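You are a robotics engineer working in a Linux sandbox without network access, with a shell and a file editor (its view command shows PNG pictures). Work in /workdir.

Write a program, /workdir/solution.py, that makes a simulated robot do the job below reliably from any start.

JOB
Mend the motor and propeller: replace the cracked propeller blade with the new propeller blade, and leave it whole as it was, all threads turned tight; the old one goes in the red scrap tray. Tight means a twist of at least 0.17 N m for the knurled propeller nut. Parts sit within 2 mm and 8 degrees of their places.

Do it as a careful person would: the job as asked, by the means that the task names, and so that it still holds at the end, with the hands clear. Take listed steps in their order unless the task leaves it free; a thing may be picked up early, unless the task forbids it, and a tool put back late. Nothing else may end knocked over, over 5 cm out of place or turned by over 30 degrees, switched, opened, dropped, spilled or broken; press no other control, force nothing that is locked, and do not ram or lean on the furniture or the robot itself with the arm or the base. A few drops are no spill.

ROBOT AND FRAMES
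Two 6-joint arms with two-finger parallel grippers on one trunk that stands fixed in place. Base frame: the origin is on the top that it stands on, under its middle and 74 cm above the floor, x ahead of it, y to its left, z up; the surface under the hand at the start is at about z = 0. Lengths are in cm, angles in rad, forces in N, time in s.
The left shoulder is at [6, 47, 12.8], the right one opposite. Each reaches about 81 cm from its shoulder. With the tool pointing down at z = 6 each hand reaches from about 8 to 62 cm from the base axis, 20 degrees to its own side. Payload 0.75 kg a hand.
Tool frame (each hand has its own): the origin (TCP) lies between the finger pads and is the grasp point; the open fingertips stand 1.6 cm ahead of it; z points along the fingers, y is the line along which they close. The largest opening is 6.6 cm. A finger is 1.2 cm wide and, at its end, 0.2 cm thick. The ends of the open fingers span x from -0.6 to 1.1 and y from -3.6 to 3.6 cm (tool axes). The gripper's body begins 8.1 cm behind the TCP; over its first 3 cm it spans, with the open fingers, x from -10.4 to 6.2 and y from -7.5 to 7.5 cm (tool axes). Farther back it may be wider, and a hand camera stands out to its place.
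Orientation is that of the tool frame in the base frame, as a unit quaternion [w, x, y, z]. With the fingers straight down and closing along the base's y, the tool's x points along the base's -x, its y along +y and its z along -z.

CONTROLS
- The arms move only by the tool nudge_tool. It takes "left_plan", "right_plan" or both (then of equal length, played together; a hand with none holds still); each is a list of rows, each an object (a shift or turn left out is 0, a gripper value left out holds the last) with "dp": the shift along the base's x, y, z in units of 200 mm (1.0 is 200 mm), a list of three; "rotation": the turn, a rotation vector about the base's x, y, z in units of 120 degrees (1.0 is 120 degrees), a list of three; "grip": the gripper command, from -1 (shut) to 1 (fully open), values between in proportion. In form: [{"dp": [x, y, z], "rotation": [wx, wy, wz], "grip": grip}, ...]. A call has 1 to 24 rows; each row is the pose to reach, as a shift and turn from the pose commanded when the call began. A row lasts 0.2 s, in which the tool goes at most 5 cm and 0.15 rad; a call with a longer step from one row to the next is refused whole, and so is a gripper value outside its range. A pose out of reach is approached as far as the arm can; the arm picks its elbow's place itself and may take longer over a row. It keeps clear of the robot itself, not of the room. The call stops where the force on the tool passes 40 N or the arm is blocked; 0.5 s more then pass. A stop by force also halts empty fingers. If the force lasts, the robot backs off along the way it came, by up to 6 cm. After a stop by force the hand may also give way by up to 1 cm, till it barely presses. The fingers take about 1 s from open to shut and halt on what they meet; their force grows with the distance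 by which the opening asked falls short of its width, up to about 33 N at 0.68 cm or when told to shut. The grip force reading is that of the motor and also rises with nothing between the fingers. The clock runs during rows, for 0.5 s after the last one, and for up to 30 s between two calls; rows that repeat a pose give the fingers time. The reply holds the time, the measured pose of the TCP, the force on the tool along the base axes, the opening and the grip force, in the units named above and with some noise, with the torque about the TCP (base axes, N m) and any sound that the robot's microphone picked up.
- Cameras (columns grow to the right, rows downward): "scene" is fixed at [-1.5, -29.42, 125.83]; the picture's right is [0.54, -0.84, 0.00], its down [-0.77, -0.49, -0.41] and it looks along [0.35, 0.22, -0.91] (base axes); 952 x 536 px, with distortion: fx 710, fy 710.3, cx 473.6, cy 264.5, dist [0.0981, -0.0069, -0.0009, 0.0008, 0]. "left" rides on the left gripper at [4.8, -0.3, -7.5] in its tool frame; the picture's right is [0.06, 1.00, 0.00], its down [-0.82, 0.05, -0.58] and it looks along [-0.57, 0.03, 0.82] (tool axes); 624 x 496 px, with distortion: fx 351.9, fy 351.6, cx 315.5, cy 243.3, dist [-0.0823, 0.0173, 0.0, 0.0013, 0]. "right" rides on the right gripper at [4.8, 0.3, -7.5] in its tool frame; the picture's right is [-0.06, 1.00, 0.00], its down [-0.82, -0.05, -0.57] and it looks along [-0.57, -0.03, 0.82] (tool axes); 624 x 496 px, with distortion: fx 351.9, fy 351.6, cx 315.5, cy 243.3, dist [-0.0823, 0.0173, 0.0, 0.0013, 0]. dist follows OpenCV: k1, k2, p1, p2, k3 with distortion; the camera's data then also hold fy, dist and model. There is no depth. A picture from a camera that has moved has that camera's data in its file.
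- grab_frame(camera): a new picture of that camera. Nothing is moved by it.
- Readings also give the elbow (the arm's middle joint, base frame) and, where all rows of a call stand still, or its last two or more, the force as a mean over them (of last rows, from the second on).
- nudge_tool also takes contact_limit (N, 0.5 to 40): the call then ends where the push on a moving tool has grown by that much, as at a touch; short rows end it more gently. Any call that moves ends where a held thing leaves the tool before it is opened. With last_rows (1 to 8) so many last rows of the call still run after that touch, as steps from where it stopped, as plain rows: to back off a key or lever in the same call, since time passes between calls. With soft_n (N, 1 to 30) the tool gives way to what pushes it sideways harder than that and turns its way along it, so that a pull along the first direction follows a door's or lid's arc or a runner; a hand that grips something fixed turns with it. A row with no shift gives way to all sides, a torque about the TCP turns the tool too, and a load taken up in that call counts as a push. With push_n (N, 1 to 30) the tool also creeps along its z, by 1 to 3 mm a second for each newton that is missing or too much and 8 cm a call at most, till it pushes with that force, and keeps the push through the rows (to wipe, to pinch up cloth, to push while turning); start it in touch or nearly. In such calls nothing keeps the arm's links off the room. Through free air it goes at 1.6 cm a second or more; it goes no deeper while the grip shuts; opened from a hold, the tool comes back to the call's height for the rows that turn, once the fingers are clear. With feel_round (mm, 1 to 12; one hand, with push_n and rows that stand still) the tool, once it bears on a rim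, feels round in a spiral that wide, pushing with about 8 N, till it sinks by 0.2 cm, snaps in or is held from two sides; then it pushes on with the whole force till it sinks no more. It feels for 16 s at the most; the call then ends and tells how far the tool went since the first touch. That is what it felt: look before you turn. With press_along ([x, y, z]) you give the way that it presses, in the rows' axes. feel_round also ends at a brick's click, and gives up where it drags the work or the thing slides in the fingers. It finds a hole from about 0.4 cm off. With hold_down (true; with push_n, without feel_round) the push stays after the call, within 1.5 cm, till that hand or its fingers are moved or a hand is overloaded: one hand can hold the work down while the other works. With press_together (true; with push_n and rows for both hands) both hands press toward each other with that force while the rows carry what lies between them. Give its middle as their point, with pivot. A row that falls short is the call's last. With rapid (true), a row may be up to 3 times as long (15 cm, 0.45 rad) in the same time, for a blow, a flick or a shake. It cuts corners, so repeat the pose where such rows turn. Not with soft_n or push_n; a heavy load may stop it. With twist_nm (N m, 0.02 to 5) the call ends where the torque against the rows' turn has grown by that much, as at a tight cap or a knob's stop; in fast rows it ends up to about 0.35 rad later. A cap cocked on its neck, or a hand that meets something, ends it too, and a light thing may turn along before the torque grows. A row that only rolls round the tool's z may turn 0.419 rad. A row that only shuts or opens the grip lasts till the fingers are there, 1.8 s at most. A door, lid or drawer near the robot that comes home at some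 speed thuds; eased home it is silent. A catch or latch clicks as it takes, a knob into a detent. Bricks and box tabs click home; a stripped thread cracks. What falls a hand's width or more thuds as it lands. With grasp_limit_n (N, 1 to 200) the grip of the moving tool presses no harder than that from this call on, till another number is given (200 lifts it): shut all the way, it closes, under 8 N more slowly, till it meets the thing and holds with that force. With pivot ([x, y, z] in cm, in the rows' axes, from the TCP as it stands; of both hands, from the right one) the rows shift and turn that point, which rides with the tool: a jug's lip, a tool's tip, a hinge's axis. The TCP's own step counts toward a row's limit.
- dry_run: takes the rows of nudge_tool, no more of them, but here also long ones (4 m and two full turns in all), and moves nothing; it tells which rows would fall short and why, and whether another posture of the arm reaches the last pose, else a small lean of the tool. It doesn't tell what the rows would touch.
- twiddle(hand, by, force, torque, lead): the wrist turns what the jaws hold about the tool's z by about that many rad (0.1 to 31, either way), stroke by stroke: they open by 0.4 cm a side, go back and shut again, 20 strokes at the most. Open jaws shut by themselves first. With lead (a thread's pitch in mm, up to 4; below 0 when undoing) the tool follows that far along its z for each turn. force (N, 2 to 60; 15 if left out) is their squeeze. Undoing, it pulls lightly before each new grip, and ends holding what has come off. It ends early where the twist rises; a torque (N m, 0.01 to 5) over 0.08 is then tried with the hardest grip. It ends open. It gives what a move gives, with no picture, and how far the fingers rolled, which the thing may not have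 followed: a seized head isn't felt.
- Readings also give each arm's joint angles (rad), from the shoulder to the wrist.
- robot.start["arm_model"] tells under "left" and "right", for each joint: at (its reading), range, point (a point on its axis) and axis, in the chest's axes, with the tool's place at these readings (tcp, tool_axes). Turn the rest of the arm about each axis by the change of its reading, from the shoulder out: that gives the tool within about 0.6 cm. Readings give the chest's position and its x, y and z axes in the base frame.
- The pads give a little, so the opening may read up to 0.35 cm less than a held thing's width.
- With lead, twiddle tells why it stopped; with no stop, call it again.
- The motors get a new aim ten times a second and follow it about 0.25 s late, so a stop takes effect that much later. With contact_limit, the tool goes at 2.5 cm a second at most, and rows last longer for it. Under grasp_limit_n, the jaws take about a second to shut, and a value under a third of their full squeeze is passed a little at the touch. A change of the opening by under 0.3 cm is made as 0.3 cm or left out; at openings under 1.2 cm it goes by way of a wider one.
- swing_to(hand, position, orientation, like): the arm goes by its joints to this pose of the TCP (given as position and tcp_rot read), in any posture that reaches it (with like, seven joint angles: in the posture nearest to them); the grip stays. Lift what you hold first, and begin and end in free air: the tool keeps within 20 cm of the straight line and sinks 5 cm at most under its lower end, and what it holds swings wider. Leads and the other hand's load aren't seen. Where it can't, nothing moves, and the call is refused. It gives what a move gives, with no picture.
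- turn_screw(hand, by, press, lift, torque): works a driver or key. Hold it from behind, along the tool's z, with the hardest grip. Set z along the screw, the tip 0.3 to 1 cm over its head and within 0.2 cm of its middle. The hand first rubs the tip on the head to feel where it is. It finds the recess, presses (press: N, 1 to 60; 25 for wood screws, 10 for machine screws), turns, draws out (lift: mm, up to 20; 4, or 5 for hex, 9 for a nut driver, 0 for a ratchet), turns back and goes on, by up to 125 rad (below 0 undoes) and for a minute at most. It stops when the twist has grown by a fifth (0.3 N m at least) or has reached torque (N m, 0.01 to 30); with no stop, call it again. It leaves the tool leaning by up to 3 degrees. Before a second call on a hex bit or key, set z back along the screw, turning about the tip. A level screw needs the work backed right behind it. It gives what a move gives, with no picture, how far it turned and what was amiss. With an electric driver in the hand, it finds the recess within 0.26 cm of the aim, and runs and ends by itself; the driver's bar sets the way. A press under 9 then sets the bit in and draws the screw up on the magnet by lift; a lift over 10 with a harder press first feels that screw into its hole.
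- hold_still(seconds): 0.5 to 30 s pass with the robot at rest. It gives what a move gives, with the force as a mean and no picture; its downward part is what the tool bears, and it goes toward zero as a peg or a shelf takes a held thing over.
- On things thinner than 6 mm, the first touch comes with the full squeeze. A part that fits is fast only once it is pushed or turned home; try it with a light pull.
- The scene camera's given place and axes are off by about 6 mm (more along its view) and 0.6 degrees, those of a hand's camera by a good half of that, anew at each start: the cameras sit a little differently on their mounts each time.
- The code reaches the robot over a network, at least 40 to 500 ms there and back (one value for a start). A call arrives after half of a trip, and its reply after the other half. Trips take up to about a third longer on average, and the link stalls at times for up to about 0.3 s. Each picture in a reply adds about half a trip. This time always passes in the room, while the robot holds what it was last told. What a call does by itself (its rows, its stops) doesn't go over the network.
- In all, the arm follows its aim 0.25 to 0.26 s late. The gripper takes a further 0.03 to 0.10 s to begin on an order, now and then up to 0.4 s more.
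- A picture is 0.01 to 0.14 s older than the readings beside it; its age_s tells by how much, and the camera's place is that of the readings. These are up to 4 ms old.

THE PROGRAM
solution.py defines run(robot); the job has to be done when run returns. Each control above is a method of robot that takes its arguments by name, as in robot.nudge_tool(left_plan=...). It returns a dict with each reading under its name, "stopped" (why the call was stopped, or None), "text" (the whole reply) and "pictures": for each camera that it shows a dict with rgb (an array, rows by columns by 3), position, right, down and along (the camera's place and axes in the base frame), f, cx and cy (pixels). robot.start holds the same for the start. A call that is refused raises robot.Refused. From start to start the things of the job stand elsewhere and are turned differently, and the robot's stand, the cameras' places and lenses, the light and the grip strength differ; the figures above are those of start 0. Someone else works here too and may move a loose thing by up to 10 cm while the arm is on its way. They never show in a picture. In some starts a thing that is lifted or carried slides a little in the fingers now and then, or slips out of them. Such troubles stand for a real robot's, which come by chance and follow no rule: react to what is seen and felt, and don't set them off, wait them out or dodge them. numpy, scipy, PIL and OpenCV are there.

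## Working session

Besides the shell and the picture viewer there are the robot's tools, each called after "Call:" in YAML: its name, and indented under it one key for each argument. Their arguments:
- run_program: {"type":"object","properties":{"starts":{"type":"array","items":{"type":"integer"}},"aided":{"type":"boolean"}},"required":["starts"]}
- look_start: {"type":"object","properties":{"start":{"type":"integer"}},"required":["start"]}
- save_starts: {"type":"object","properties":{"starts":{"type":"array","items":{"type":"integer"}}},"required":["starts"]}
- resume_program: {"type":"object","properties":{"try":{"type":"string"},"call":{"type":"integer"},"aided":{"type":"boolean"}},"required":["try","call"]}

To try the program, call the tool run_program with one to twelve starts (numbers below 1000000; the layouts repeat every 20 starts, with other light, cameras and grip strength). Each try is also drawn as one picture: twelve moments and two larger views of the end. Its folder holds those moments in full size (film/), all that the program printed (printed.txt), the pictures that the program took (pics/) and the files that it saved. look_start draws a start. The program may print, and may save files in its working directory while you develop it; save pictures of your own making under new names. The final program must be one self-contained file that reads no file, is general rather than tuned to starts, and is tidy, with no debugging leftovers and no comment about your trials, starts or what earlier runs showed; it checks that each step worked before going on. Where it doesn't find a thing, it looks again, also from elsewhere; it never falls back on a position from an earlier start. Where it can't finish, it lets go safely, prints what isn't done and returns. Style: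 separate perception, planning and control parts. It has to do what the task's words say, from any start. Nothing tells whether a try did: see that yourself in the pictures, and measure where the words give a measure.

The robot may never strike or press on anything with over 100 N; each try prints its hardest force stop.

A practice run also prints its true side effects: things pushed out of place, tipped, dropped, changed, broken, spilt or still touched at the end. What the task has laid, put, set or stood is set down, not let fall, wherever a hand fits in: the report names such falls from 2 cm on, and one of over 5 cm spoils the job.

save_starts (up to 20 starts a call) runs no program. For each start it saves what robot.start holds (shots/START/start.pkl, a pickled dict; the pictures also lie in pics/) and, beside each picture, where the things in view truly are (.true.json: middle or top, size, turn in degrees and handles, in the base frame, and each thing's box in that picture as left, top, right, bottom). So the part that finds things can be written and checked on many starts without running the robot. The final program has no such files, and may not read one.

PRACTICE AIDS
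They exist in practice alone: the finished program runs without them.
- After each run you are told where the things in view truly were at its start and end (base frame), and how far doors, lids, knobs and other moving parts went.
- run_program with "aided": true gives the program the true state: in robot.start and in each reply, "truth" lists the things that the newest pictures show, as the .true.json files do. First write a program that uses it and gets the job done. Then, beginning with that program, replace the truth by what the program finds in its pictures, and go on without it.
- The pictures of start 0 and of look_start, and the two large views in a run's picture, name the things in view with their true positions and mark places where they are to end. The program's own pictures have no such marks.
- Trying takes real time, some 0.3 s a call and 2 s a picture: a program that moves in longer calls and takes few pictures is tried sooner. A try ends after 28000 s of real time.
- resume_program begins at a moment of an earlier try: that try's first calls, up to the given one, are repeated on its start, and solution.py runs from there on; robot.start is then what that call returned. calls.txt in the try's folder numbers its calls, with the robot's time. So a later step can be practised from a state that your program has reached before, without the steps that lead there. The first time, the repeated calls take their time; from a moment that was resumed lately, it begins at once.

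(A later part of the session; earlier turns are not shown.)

Call:
run_program:
  starts: [240,241,242,243,244,245,246,247,248,249]

```text
start 240: the program ran to its end; ended at 840 s after 496 calls; force stops 0; side effects: none; picture: runs/104_start240/film.png
truly, at the start (base frame, cm): black cross mount middle [33.0, -1.5, 4.8], turned -90.0 degrees; red motor bell middle [33.0, -1.5, 8.8], turned -90.0 degrees; silver drive collar middle [33.0, -1.5, 8.2], turned -90.0 degrees; grey propeller hub middle [33.0, -1.5, 9.2], turned 180.0 degrees; propeller blade middle [41.5, 16.4, 1.5], turned -90.0 degrees; propeller blade middle [36.1, -6.8, 9.3], turned -60.0 degrees; propeller blade middle [36.1, 3.8, 9.3], turned 60.0 degrees; blue hub plate middle [33.0, -1.5, 10.1], turned -90.0 degrees; white spinner back plate middle [33.0, -1.5, 10.9], turned -90.0 degrees; orange spinner middle [33.0, -1.5, 13.3], turned -90.0 degrees; cracked propeller blade middle [26.9, -1.5, 9.3], turned -180.0 degrees; red scrap tray top [45.5, -20.5, 1.6], turned 90.0 degrees; motor stand middle [33.0, -1.5, 3.0], turned -90.0 degrees; motor building board middle [37.0, -1.5, 0.6], turned -90.0 degrees; red scrap tray middle [45.5, -20.5, 2.3], turned -90.0 degrees; blue club t-shirt middle [30.0, -48.2, 5.3], its own corners (two of the hem, then the upper outer ends) [[42.1, -46.1, 5.5], [41.7, -52.6, 5.0], [33.0, -55.3, 5.1], [33.5, -41.0, 5.3]], the middle of its top edge [42.6, -48.2, 4.9], 27% lying open
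truly, at the end (base frame, cm): black cross mount middle [32.9, -1.3, 4.8], turned -90.0 degrees; red motor bell middle [32.9, -1.2, 8.8], turned 39.0 degrees; silver drive collar middle [32.9, -1.3, 8.2], turned 42.0 degrees; grey propeller hub middle [32.9, -1.3, 9.2], turned -51.0 degrees; propeller blade middle [36.6, -6.1, 9.1], turned -53.0 degrees; propeller blade middle [35.0, 4.5, 9.1], turned 70.0 degrees; propeller blade middle [26.8, -2.0, 9.1], turned -173.0 degrees; blue hub plate middle [32.8, -1.2, 10.2], turned 45.0 degrees; white spinner back plate middle [23.3, -28.6, 3.1], turned 33.0 degrees; brass washer middle [30.1, -27.1, 1.5], turned 58.0 degrees; knurled propeller nut middle [25.3, -20.0, 1.8], turned 104.0 degrees; orange spinner middle [23.7, -25.5, 3.7], turned 35.0 degrees; cracked propeller blade middle [44.9, -24.4, 1.9], turned 92.0 degrees; red scrap tray top [44.7, -24.9, 1.6], turned 93.0 degrees; red scrap tray middle [44.7, -24.9, 2.3], turned -87.0 degrees; motor stand middle [32.9, -1.3, 3.0], turned -90.0 degrees
Trying again: a part has slipped out of the fingers.
Trying again: a part has slipped out of the fingers.
Giving up: the back plate is not to be seen on the motor. Not done: put on the back plate; put on the washer; hold the bell again; screw the nut tight; let go of the bell; turn the propeller back; put on the spinner; straighten the blades; take the left hand away; take the right hand away.

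start 241: the program ran to its end; ended at 1088 s after 805 calls; force stops 0; side effects: none; picture: runs/104_start241/film.png
truly, at the start (base frame, cm): black cross mount middle [33.0, -6.5, 4.8], turned -90.0 degrees; red motor bell middle [33.0, -6.5, 8.8], turned -90.0 degrees; silver drive collar middle [33.0, -6.5, 8.2], turned -90.0 degrees; grey propeller hub middle [33.0, -6.5, 9.2], turned -180.0 degrees; propeller blade middle [41.5, 11.4, 1.5], turned -90.0 degrees; propeller blade middle [36.1, -11.8, 9.3], turned -60.0 degrees; propeller blade middle [36.1, -1.2, 9.3], turned 60.0 degrees; blue hub plate middle [33.0, -6.5, 10.1], turned -90.0 degrees; white spinner back plate middle [33.0, -6.5, 10.9], turned -90.0 degrees; orange spinner middle [33.0, -6.5, 13.3], turned -90.0 degrees; cracked propeller blade middle [26.9, -6.5, 9.3], turned 180.0 degrees; red scrap tray top [35.6, -18.9, 1.6], turned -173.0 degrees; motor stand middle [33.0, -6.5, 3.0], turned -90.0 degrees; red scrap tray middle [35.6, -18.9, 2.3], turned 7.0 degrees; motor building board middle [37.0, -6.5, 0.6], turned -90.0 degrees; motor leaflet middle [67.8, -8.3, 13.3], turned -90.0 degrees
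truly, at the end (base frame, cm): black cross mount middle [32.9, -6.3, 4.8], turned -90.0 degrees; red motor bell middle [32.8, -6.2, 8.8], turned -90.0 degrees; silver drive collar middle [32.8, -6.2, 8.2], turned -90.0 degrees; grey propeller hub middle [32.8, -6.3, 9.2], turned -180.0 degrees; propeller blade middle [26.7, -6.3, 9.3], turned -180.0 degrees; propeller blade middle [36.0, -11.5, 9.3], turned -59.0 degrees; propeller blade middle [35.9, -1.0, 9.3], turned 59.0 degrees; blue hub plate middle [32.8, -6.2, 10.1], turned -89.0 degrees; white spinner back plate middle [32.8, -6.2, 10.9], turned -74.0 degrees; orange spinner middle [32.8, -6.2, 13.3], turned -94.0 degrees; cracked propeller blade middle [34.4, -19.5, 1.9], turned 4.0 degrees; red scrap tray top [35.5, -18.8, 1.6], turned -174.0 degrees; red scrap tray middle [35.5, -18.8, 2.3], turned 6.0 degrees; blue club t-shirt middle [30.1, -53.2, 5.3], its own corners (two of the hem, then the upper outer ends) [[42.1, -51.1, 5.5], [41.7, -57.6, 5.0], [33.0, -60.2, 5.1], [33.5, -46.0, 5.3]], the middle of its top edge [42.6, -53.2, 4.9], 27% lying open; motor stand middle [32.9, -6.4, 3.0], turned -90.0 degrees; folded blue t-shirt middle [31.0, -53.8, 3.1], turned -89.0 degrees
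The propeller is mended.

start 242: the program ran to its end; ended at 1110 s after 800 calls; force stops 0; side effects: none; picture: runs/104_start242/film.png
truly, at the start (base frame, cm): black cross mount middle [33.0, -1.5, 4.8], turned -90.0 degrees; red motor bell middle [33.0, -1.5, 8.8], turned -90.0 degrees; silver drive collar middle [33.0, -1.5, 8.2], turned -90.0 degrees; grey propeller hub middle [33.0, -1.5, 9.2], turned -180.0 degrees; propeller blade middle [41.5, 16.4, 1.5], turned -90.0 degrees; propeller blade middle [36.1, -6.8, 9.3], turned -60.0 degrees; propeller blade middle [36.1, 3.8, 9.3], turned 60.0 degrees; white spinner back plate middle [33.0, -1.5, 10.9], turned -90.0 degrees; orange spinner middle [33.0, -1.5, 13.3], turned -90.0 degrees; cracked propeller blade middle [26.9, -1.5, 9.3], turned -180.0 degrees; red scrap tray top [45.5, -20.5, 1.6], turned 90.0 degrees; motor stand middle [33.0, -1.5, 3.0], turned -90.0 degrees; motor building board middle [37.0, -1.5, 0.6], turned -90.0 degrees; red scrap tray middle [45.5, -20.5, 2.3], turned -90.0 degrees; motor leaflet middle [66.5, 1.6, 13.3], turned -89.0 degrees; blue club t-shirt middle [30.1, -48.2, 5.3], its own corners (two of the hem, then the upper outer ends) [[42.1, -46.1, 5.5], [41.7, -52.6, 5.0], [33.0, -55.2, 5.1], [33.5, -41.0, 5.3]], the middle of its top edge [42.6, -48.2, 4.9], 27% lying open
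truly, at the end (base frame, cm): black cross mount middle [32.9, -1.3, 4.8], turned -90.0 degrees; red motor bell middle [32.8, -1.2, 8.8], turned -91.0 degrees; silver drive collar middle [32.8, -1.2, 8.2], turned -91.0 degrees; grey propeller hub middle [32.8, -1.2, 9.2], turned -180.0 degrees; propeller blade middle [26.7, -1.2, 9.3], turned 179.0 degrees; propeller blade middle [35.9, -6.5, 9.3], turned -59.0 degrees; propeller blade middle [35.9, 4.1, 9.3], turned 60.0 degrees; blue hub plate middle [32.8, -1.2, 10.1], turned -66.0 degrees; white spinner back plate middle [32.8, -1.2, 10.9], turned -93.0 degrees; orange spinner middle [32.8, -1.2, 13.3], turned -96.0 degrees; cracked propeller blade middle [45.0, -20.9, 1.9], turned 98.0 degrees; red scrap tray top [45.7, -20.3, 1.6], turned 90.0 degrees; red scrap tray middle [45.7, -20.3, 2.3], turned -90.0 degrees; blue club t-shirt middle [30.1, -48.2, 5.3], its own corners (two of the hem, then the upper outer ends) [[42.1, -46.1, 5.5], [41.7, -52.6, 5.0], [33.0, -55.2, 5.1], [33.5, -41.0, 5.3]], the middle of its top edge [42.6, -48.2, 4.9], 27% lying open; motor stand middle [32.9, -1.3, 3.0], turned -90.0 degrees; folded blue t-shirt middle [31.0, -48.8, 3.1], turned -89.0 degrees
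The propeller is mended.

start 243: the program ran to its end; ended at 1315 s after 902 calls; force stops 0; side effects: none; picture: runs/104_start243/film.png
truly, at the start (base frame, cm): black cross mount middle [33.0, -6.5, 4.8], turned -90.0 degrees; red motor bell middle [33.0, -6.5, 8.8], turned -90.0 degrees; silver drive collar middle [33.0, -6.5, 8.2], turned -90.0 degrees; grey propeller hub middle [33.0, -6.5, 9.2], turned 180.0 degrees; propeller blade middle [41.5, 11.4, 1.5], turned -90.0 degrees; propeller blade middle [36.1, -11.8, 9.3], turned -60.0 degrees; propeller blade middle [36.1, -1.2, 9.3], turned 60.0 degrees; blue hub plate middle [33.0, -6.5, 10.1], turned -90.0 degrees; white spinner back plate middle [33.0, -6.5, 10.9], turned -90.0 degrees; orange spinner middle [33.0, -6.5, 13.3], turned -90.0 degrees; cracked propeller blade middle [26.9, -6.5, 9.3], turned -180.0 degrees; red scrap tray top [45.5, -25.5, 1.6], turned 90.0 degrees; motor stand middle [33.0, -6.5, 3.0], turned -90.0 degrees; motor building board middle [37.0, -6.5, 0.6], turned -90.0 degrees; red scrap tray middle [45.5, -25.5, 2.3], turned -90.0 degrees; motor leaflet middle [67.0, -8.1, 13.3], turned -90.0 degrees
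truly, at the end (base frame, cm): black cross mount middle [32.9, -6.3, 4.8], turned -90.0 degrees; red motor bell middle [33.0, -6.3, 8.8], turned -90.0 degrees; silver drive collar middle [32.9, -6.3, 8.2], turned -89.0 degrees; grey propeller hub middle [32.9, -6.3, 9.2], turned -180.0 degrees; propeller blade middle [26.8, -6.2, 9.3], turned 180.0 degrees; propeller blade middle [36.0, -11.5, 9.3], turned -60.0 degrees; propeller blade middle [36.0, -1.0, 9.3], turned 60.0 degrees; blue hub plate middle [33.0, -6.3, 10.1], turned -89.0 degrees; white spinner back plate middle [33.0, -6.3, 10.9], turned -89.0 degrees; orange spinner middle [33.0, -6.3, 13.3], turned -102.0 degrees; cracked propeller blade middle [45.1, -25.7, 1.9], turned 98.0 degrees; red scrap tray top [45.8, -25.3, 1.6], turned 90.0 degrees; red scrap tray middle [45.8, -25.3, 2.3], turned -90.0 degrees; blue club t-shirt middle [30.0, -53.2, 5.3], its own corners (two of the hem, then the upper outer ends) [[42.1, -51.1, 5.5], [41.7, -57.6, 5.0], [33.0, -60.3, 5.1], [33.5, -46.0, 5.3]], the middle of its top edge [42.6, -53.2, 4.9], 27% lying open; motor stand middle [32.9, -6.3, 3.0], turned -90.0 degrees; folded blue t-shirt middle [31.0, -53.8, 3.1], turned -89.0 degrees
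The propeller is mended.

start 244: the program ran to its end; ended at 990 s after 560 calls; force stops 0; side effects: none; picture: runs/104_start244/film.png
truly, at the start (base frame, cm): black cross mount middle [33.0, -1.5, 4.8], turned -90.0 degrees; red motor bell middle [33.0, -1.5, 8.8], turned -90.0 degrees; silver drive collar middle [33.0, -1.5, 8.2], turned -90.0 degrees; grey propeller hub middle [33.0, -1.5, 9.2], turned 180.0 degrees; propeller blade middle [41.5, 16.4, 1.5], turned -90.0 degrees; propeller blade middle [36.1, -6.8, 9.3], turned -60.0 degrees; propeller blade middle [36.1, 3.8, 9.3], turned 60.0 degrees; blue hub plate middle [33.0, -1.5, 10.1], turned -90.0 degrees; white spinner back plate middle [33.0, -1.5, 10.9], turned -90.0 degrees; orange spinner middle [33.0, -1.5, 13.3], turned -90.0 degrees; cracked propeller blade middle [26.9, -1.5, 9.3], turned 180.0 degrees; red scrap tray top [35.5, -15.7, 1.6], turned 18.0 degrees; red scrap tray middle [35.5, -15.7, 2.3], turned -162.0 degrees; motor stand middle [33.0, -1.5, 3.0], turned -90.0 degrees; motor building board middle [37.0, -1.5, 0.6], turned -90.0 degrees; blue club t-shirt middle [30.0, -48.2, 5.3], its own corners (two of the hem, then the upper outer ends) [[42.1, -46.1, 5.5], [41.7, -52.6, 5.0], [33.0, -55.3, 5.1], [33.5, -41.0, 5.3]], the middle of its top edge [42.6, -48.2, 4.9], 27% lying open
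truly, at the end (base frame, cm): black cross mount middle [32.9, -1.5, 4.8], turned -90.0 degrees; red motor bell middle [32.9, -1.4, 8.8], turned 27.0 degrees; silver drive collar middle [32.9, -1.4, 8.2], turned 28.0 degrees; grey propeller hub middle [32.9, -1.5, 9.2], turned -59.0 degrees; propeller blade middle [34.5, -15.4, 1.9], turned 18.0 degrees; propeller blade middle [35.7, 4.0, 9.1], turned 63.0 degrees; propeller blade middle [26.8, -1.4, 9.1], turned 179.0 degrees; blue hub plate middle [23.4, -10.8, 1.6], turned 29.0 degrees; white spinner back plate middle [38.0, -25.4, 1.7], turned 29.0 degrees; brass washer middle [31.2, -27.2, 1.5], turned 33.0 degrees; knurled propeller nut middle [22.6, -17.9, 1.8], turned 101.0 degrees; orange spinner middle [23.9, -25.6, 3.7], turned 29.0 degrees; cracked propeller blade middle [36.8, -5.3, 3.3], turned -94.0 degrees; red scrap tray top [35.2, -15.8, 1.6], turned 18.0 degrees; red scrap tray middle [35.2, -15.8, 2.3], turned -162.0 degrees; blue club t-shirt middle [30.0, -48.2, 5.3], its own corners (two of the hem, then the upper outer ends) [[42.1, -46.1, 5.5], [41.7, -52.6, 5.0], [33.0, -55.3, 5.1], [33.5, -41.0, 5.3]], the middle of its top edge [42.6, -48.2, 4.9], 27% lying open
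Trying again: a part has slipped out of the fingers.
Giving up: neither hand can get to the new blade. Not done: fit the new blade; let go of the hub; put on the hub plate; put on the back plate; put on the washer; hold the bell again; screw the nut tight; let go of the bell; turn the propeller back; put on the spinner; straighten the blades; take the left hand away; take the right hand away.

start 245: the program ran to its end; ended at 1271 s after 822 calls; force stops 0; side effects: none; picture: runs/104_start245/film.png
truly, at the start (base frame, cm): black cross mount middle [33.0, -1.5, 4.8], turned -90.0 degrees; red motor bell middle [33.0, -1.5, 8.8], turned -90.0 degrees; silver drive collar middle [33.0, -1.5, 8.2], turned -90.0 degrees; grey propeller hub middle [33.0, -1.5, 9.2], turned 180.0 degrees; propeller blade middle [41.5, 16.4, 1.5], turned -90.0 degrees; propeller blade middle [36.1, -6.8, 9.3], turned -60.0 degrees; propeller blade middle [36.1, 3.8, 9.3], turned 60.0 degrees; blue hub plate middle [33.0, -1.5, 10.1], turned -90.0 degrees; white spinner back plate middle [33.0, -1.5, 10.9], turned -90.0 degrees; orange spinner middle [33.0, -1.5, 13.3], turned -90.0 degrees; cracked propeller blade middle [26.9, -1.5, 9.3], turned 180.0 degrees; red scrap tray top [45.8, -6.3, 1.6], turned -91.0 degrees; motor stand middle [33.0, -1.5, 3.0], turned -90.0 degrees; motor building board middle [37.0, -1.5, 0.6], turned -90.0 degrees; red scrap tray middle [45.8, -6.3, 2.3], turned 89.0 degrees; motor leaflet middle [66.2, -0.1, 13.3], turned -90.0 degrees
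truly, at the end (base frame, cm): black cross mount middle [32.8, -1.2, 4.8], turned -90.0 degrees; red motor bell middle [32.9, -1.2, 8.8], turned -88.0 degrees; silver drive collar middle [32.8, -1.2, 8.2], turned -90.0 degrees; grey propeller hub middle [32.8, -1.2, 9.2], turned -179.0 degrees; propeller blade middle [26.7, -1.1, 9.3], turned 179.0 degrees; propeller blade middle [35.9, -6.4, 9.3], turned -60.0 degrees; propeller blade middle [35.9, 4.1, 9.3], turned 59.0 degrees; blue hub plate middle [32.9, -1.1, 10.1], turned -85.0 degrees; white spinner back plate middle [32.8, -1.1, 10.9], turned -86.0 degrees; orange spinner middle [32.8, -1.2, 13.3], turned -91.0 degrees; cracked propeller blade middle [44.8, -6.9, 1.9], turned 96.0 degrees; red scrap tray top [45.4, -6.3, 1.6], turned -93.0 degrees; blue club t-shirt middle [30.0, -48.2, 5.3], its own corners (two of the hem, then the upper outer ends) [[42.1, -46.1, 5.5], [41.7, -52.6, 5.0], [33.0, -55.3, 5.1], [33.5, -41.0, 5.3]], the middle of its top edge [42.6, -48.2, 4.9], 27% lying open; motor stand middle [32.9, -1.3, 3.0], turned -90.0 degrees; folded blue t-shirt middle [31.0, -48.8, 3.1], turned -89.0 degrees; folded blue t-shirt middle [31.8, -48.3, 1.0], turned -91.0 degrees
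The propeller is mended.

start 246: the program ran to its end; ended at 1193 s after 782 calls; force stops 0; side effects: none; picture: runs/104_start246/film.png
truly, at the start (base frame, cm): black cross mount middle [33.0, -1.5, 4.8], turned -90.0 degrees; red motor bell middle [33.0, -1.5, 8.8], turned -90.0 degrees; silver drive collar middle [33.0, -1.5, 8.2], turned -90.0 degrees; grey propeller hub middle [33.0, -1.5, 9.2], turned 180.0 degrees; propeller blade middle [41.5, 16.4, 1.5], turned -90.0 degrees; propeller blade middle [36.1, -6.8, 9.3], turned -60.0 degrees; propeller blade middle [36.1, 3.8, 9.3], turned 60.0 degrees; white spinner back plate middle [33.0, -1.5, 10.9], turned -90.0 degrees; orange spinner middle [33.0, -1.5, 13.3], turned -90.0 degrees; cracked propeller blade middle [26.9, -1.5, 9.3], turned -180.0 degrees; red scrap tray top [45.5, -20.5, 1.6], turned 90.0 degrees; motor stand middle [33.0, -1.5, 3.0], turned -90.0 degrees; motor building board middle [37.0, -1.5, 0.6], turned -90.0 degrees; red scrap tray middle [45.5, -20.5, 2.3], turned -90.0 degrees; motor leaflet middle [67.3, -6.6, 13.3], turned -90.0 degrees; blue club t-shirt middle [30.0, -48.2, 5.3], its own corners (two of the hem, then the upper outer ends) [[42.1, -46.1, 5.5], [41.7, -52.6, 5.0], [33.0, -55.3, 5.1], [33.5, -41.0, 5.3]], the middle of its top edge [42.6, -48.2, 4.9], 27% lying open
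truly, at the end (base frame, cm): black cross mount middle [32.8, -1.3, 4.8], turned -90.0 degrees; red motor bell middle [32.8, -1.2, 8.8], turned -90.0 degrees; silver drive collar middle [32.8, -1.2, 8.2], turned -91.0 degrees; grey propeller hub middle [32.8, -1.2, 9.2], turned -179.0 degrees; propeller blade middle [26.7, -1.2, 9.3], turned -180.0 degrees; propeller blade middle [35.9, -6.5, 9.3], turned -59.0 degrees; propeller blade middle [35.9, 4.1, 9.3], turned 60.0 degrees; blue hub plate middle [32.8, -1.1, 10.1], turned -87.0 degrees; white spinner back plate middle [32.8, -1.1, 10.9], turned -89.0 degrees; orange spinner middle [32.8, -1.2, 13.3], turned -90.0 degrees; cracked propeller blade middle [45.1, -20.9, 1.9], turned 97.0 degrees; red scrap tray top [45.8, -20.3, 1.6], turned 90.0 degrees; red scrap tray middle [45.8, -20.3, 2.3], turned -90.0 degrees; blue club t-shirt middle [30.0, -48.2, 5.3], its own corners (two of the hem, then the upper outer ends) [[42.1, -46.1, 5.5], [41.7, -52.6, 5.0], [33.0, -55.3, 5.1], [33.5, -41.0, 5.3]], the middle of its top edge [42.6, -48.2, 4.9], 27% lying open; motor stand middle [32.8, -1.3, 3.0], turned -90.0 degrees; folded blue t-shirt middle [31.0, -48.8, 3.1], turned -89.0 degrees
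The propeller is mended.

start 247: the program ran to its end; ended at 969 s after 763 calls; force stops 0; side effects: none; picture: runs/104_start247/film.png
truly, at the start (base frame, cm): black cross mount middle [33.0, -1.5, 4.8], turned -90.0 degrees; red motor bell middle [33.0, -1.5, 8.8], turned -90.0 degrees; silver drive collar middle [33.0, -1.5, 8.2], turned -90.0 degrees; grey propeller hub middle [33.0, -1.5, 9.2], turned 180.0 degrees; propeller blade middle [41.5, 16.4, 1.5], turned -90.0 degrees; propeller blade middle [36.1, -6.8, 9.3], turned -60.0 degrees; propeller blade middle [36.1, 3.8, 9.3], turned 60.0 degrees; blue hub plate middle [33.0, -1.5, 10.1], turned -90.0 degrees; white spinner back plate middle [33.0, -1.5, 10.9], turned -90.0 degrees; orange spinner middle [33.0, -1.5, 13.3], turned -90.0 degrees; cracked propeller blade middle [26.9, -1.5, 9.3], turned 180.0 degrees; red scrap tray top [36.8, -14.8, 1.6], turned -176.0 degrees; red scrap tray middle [36.8, -14.8, 2.3], turned 4.0 degrees; motor stand middle [33.0, -1.5, 3.0], turned -90.0 degrees; motor building board middle [37.0, -1.5, 0.6], turned -90.0 degrees; blue club t-shirt middle [30.0, -48.2, 5.3], its own corners (two of the hem, then the upper outer ends) [[42.1, -46.1, 5.5], [41.7, -52.6, 5.0], [33.0, -55.3, 5.1], [33.5, -41.0, 5.3]], the middle of its top edge [42.6, -48.2, 4.9], 27% lying open
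truly, at the end (base frame, cm): black cross mount middle [32.8, -1.3, 4.8], turned -90.0 degrees; red motor bell middle [32.8, -1.3, 8.8], turned -90.0 degrees; silver drive collar middle [32.8, -1.3, 8.2], turned -93.0 degrees; grey propeller hub middle [32.8, -1.3, 9.2], turned -180.0 degrees; propeller blade middle [26.6, -1.2, 9.3], turned 179.0 degrees; propeller blade middle [35.8, -6.6, 9.3], turned -60.0 degrees; propeller blade middle [35.8, 4.0, 9.3], turned 60.0 degrees; blue hub plate middle [32.8, -1.2, 10.1], turned -88.0 degrees; white spinner back plate middle [32.8, -1.2, 10.9], turned -88.0 degrees; orange spinner middle [32.8, -1.3, 13.3], turned -91.0 degrees; cracked propeller blade middle [35.6, -15.4, 1.9], turned 0.0 degrees; red scrap tray top [36.7, -14.7, 1.6], turned -176.0 degrees; red scrap tray middle [36.7, -14.7, 2.3], turned 4.0 degrees; blue club t-shirt middle [30.0, -48.2, 5.3], its own corners (two of the hem, then the upper outer ends) [[42.1, -46.1, 5.5], [41.7, -52.6, 5.0], [33.0, -55.3, 5.1], [33.5, -41.0, 5.3]], the middle of its top edge [42.6, -48.2, 4.9], 27% lying open; motor stand middle [32.9, -1.4, 3.0], turned -90.0 degrees; folded blue t-shirt middle [31.0, -48.8, 3.1], turned -89.0 degrees
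The propeller is mended.

start 248: the program ran to its end; ended at 1160 s after 785 calls; force stops 0; side effects: none; picture: runs/104_start248/film.png
truly, at the start (base frame, cm): black cross mount middle [33.0, -1.5, 4.8], turned -90.0 degrees; red motor bell middle [33.0, -1.5, 8.8], turned -90.0 degrees; silver drive collar middle [33.0, -1.5, 8.2], turned -90.0 degrees; grey propeller hub middle [33.0, -1.5, 9.2], turned -180.0 degrees; propeller blade middle [41.5, 16.4, 1.5], turned -90.0 degrees; propeller blade middle [36.1, -6.8, 9.3], turned -60.0 degrees; propeller blade middle [36.1, 3.8, 9.3], turned 60.0 degrees; blue hub plate middle [33.0, -1.5, 10.1], turned -90.0 degrees; white spinner back plate middle [33.0, -1.5, 10.9], turned -90.0 degrees; orange spinner middle [33.0, -1.5, 13.3], turned -90.0 degrees; cracked propeller blade middle [26.9, -1.5, 9.3], turned -180.0 degrees; red scrap tray top [45.5, -20.5, 1.6], turned 90.0 degrees; motor stand middle [33.0, -1.5, 3.0], turned -90.0 degrees; motor building board middle [37.0, -1.5, 0.6], turned -90.0 degrees; red scrap tray middle [45.5, -20.5, 2.3], turned -90.0 degrees; motor leaflet middle [66.4, 0.0, 13.3], turned -88.0 degrees
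truly, at the end (base frame, cm): black cross mount middle [32.8, -1.3, 4.8], turned -90.0 degrees; red motor bell middle [32.8, -1.2, 8.8], turned -91.0 degrees; silver drive collar middle [32.8, -1.2, 8.2], turned -88.0 degrees; grey propeller hub middle [32.8, -1.2, 9.2], turned -180.0 degrees; propeller blade middle [26.7, -1.2, 9.3], turned 180.0 degrees; propeller blade middle [35.9, -6.5, 9.3], turned -60.0 degrees; propeller blade middle [35.8, 4.1, 9.3], turned 60.0 degrees; blue hub plate middle [32.8, -1.2, 10.1], turned -92.0 degrees; white spinner back plate middle [32.8, -1.2, 10.9], turned -92.0 degrees; orange spinner middle [32.8, -1.2, 13.3], turned -83.0 degrees; cracked propeller blade middle [44.9, -20.8, 1.9], turned 97.0 degrees; red scrap tray top [45.6, -20.3, 1.6], turned 90.0 degrees; red scrap tray middle [45.6, -20.3, 2.3], turned -90.0 degrees; blue club t-shirt middle [30.1, -48.2, 5.3], its own corners (two of the hem, then the upper outer ends) [[42.1, -46.1, 5.5], [41.7, -52.6, 5.0], [33.0, -55.2, 5.1], [33.5, -41.0, 5.3]], the middle of its top edge [42.6, -48.2, 4.9], 27% lying open; motor stand middle [32.8, -1.3, 3.0], turned -90.0 degrees; folded blue t-shirt middle [31.0, -48.8, 3.1], turned -89.0 degrees
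The propeller is mended.

start 249: the program ran to its end; ended at 1185 s after 766 calls; force stops 0; side effects: none; picture: runs/104_start249/film.png
truly, at the start (base frame, cm): black cross mount middle [33.0, -1.5, 4.8], turned -90.0 degrees; red motor bell middle [33.0, -1.5, 8.8], turned -90.0 degrees; silver drive collar middle [33.0, -1.5, 8.2], turned -90.0 degrees; grey propeller hub middle [33.0, -1.5, 9.2], turned 180.0 degrees; propeller blade middle [41.5, 16.4, 1.5], turned -90.0 degrees; propeller blade middle [36.1, -6.8, 9.3], turned -60.0 degrees; propeller blade middle [36.1, 3.8, 9.3], turned 60.0 degrees; blue hub plate middle [33.0, -1.5, 10.1], turned -90.0 degrees; white spinner back plate middle [33.0, -1.5, 10.9], turned -90.0 degrees; orange spinner middle [33.0, -1.5, 13.3], turned -90.0 degrees; cracked propeller blade middle [26.9, -1.5, 9.3], turned -180.0 degrees; red scrap tray top [45.5, -20.5, 1.6], turned 90.0 degrees; motor stand middle [33.0, -1.5, 3.0], turned -90.0 degrees; motor building board middle [37.0, -1.5, 0.6], turned -90.0 degrees; red scrap tray middle [45.5, -20.5, 2.3], turned -90.0 degrees; motor leaflet middle [67.1, -1.5, 13.3], turned -88.0 degrees
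truly, at the end (base frame, cm): black cross mount middle [32.8, -1.3, 4.8], turned -90.0 degrees; red motor bell middle [32.8, -1.2, 8.8], turned -92.0 degrees; silver drive collar middle [32.7, -1.2, 8.2], turned -90.0 degrees; grey propeller hub middle [32.7, -1.2, 9.2], turned 180.0 degrees; propeller blade middle [26.6, -1.2, 9.3], turned 179.0 degrees; propeller blade middle [35.8, -6.5, 9.3], turned -60.0 degrees; propeller blade middle [35.8, 4.1, 9.3], turned 60.0 degrees; blue hub plate middle [32.7, -1.2, 10.1], turned -93.0 degrees; white spinner back plate middle [32.7, -1.2, 10.9], turned -93.0 degrees; orange spinner middle [32.8, -1.2, 13.3], turned -92.0 degrees; cracked propeller blade middle [44.8, -20.9, 1.9], turned 100.0 degrees; red scrap tray top [45.7, -20.3, 1.6], turned 90.0 degrees; red scrap tray middle [45.7, -20.3, 2.3], turned -90.0 degrees; blue club t-shirt middle [30.0, -48.2, 5.3], its own corners (two of the hem, then the upper outer ends) [[42.1, -46.1, 5.5], [41.7, -52.6, 5.0], [33.0, -55.3, 5.1], [33.5, -41.0, 5.3]], the middle of its top edge [42.6, -48.2, 4.9], 27% lying open; motor stand middle [32.8, -1.3, 3.0], turned -90.0 degrees; folded blue t-shirt middle [31.0, -48.8, 3.1], turned -89.0 degrees
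The propeller is mended.
```

```bash
cd /workdir && cmp solution.py runs/104_start249/solution.py && echo "same as tested" && python3 - <<'E'
from PIL import Image
W=Image.new('RGB',(1280,800))
for i,s in enumerate((240,244)):
    W.paste(Image.open(f'runs/104_start{s}/film.png').convert('RGB').crop((0,600,1280,1000)),(0,400*i))
W.save('tmp/m.png')
E
```

```text
same as tested
```

View /workdir/tmp/m.png

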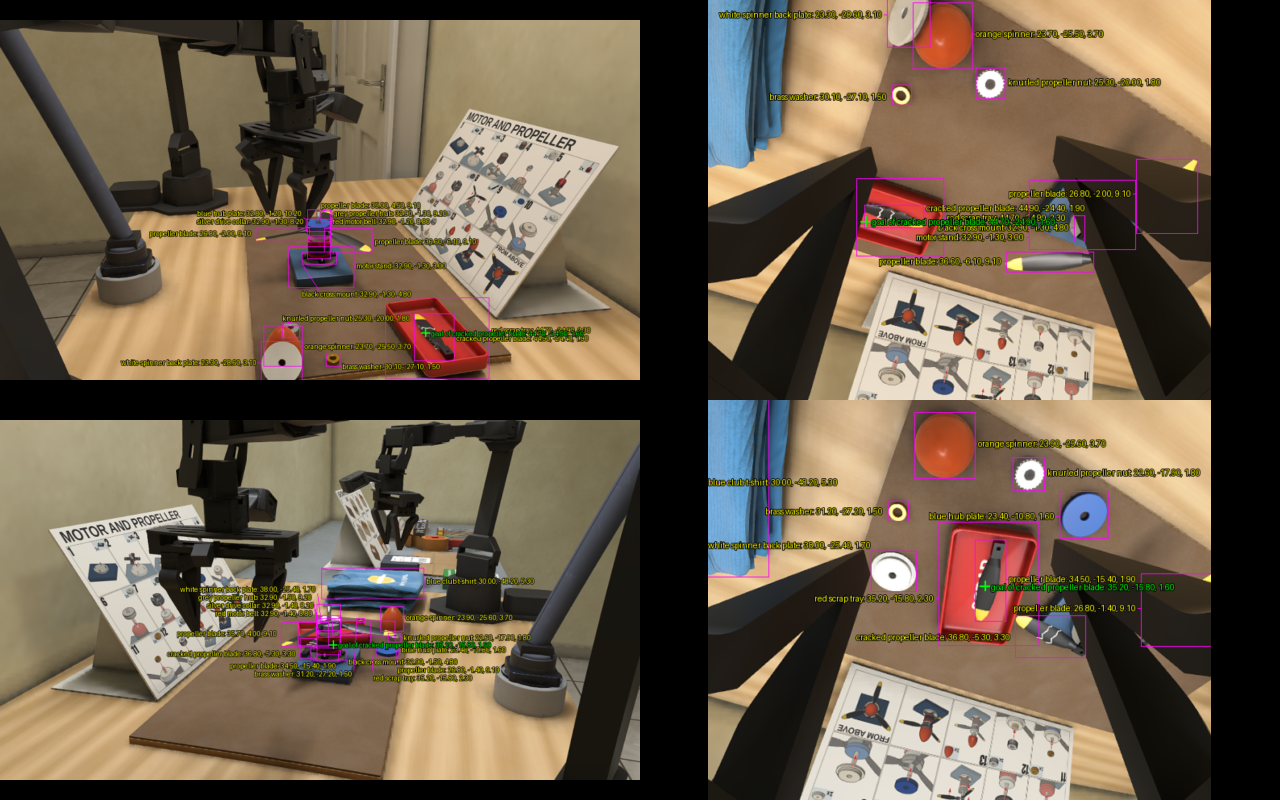

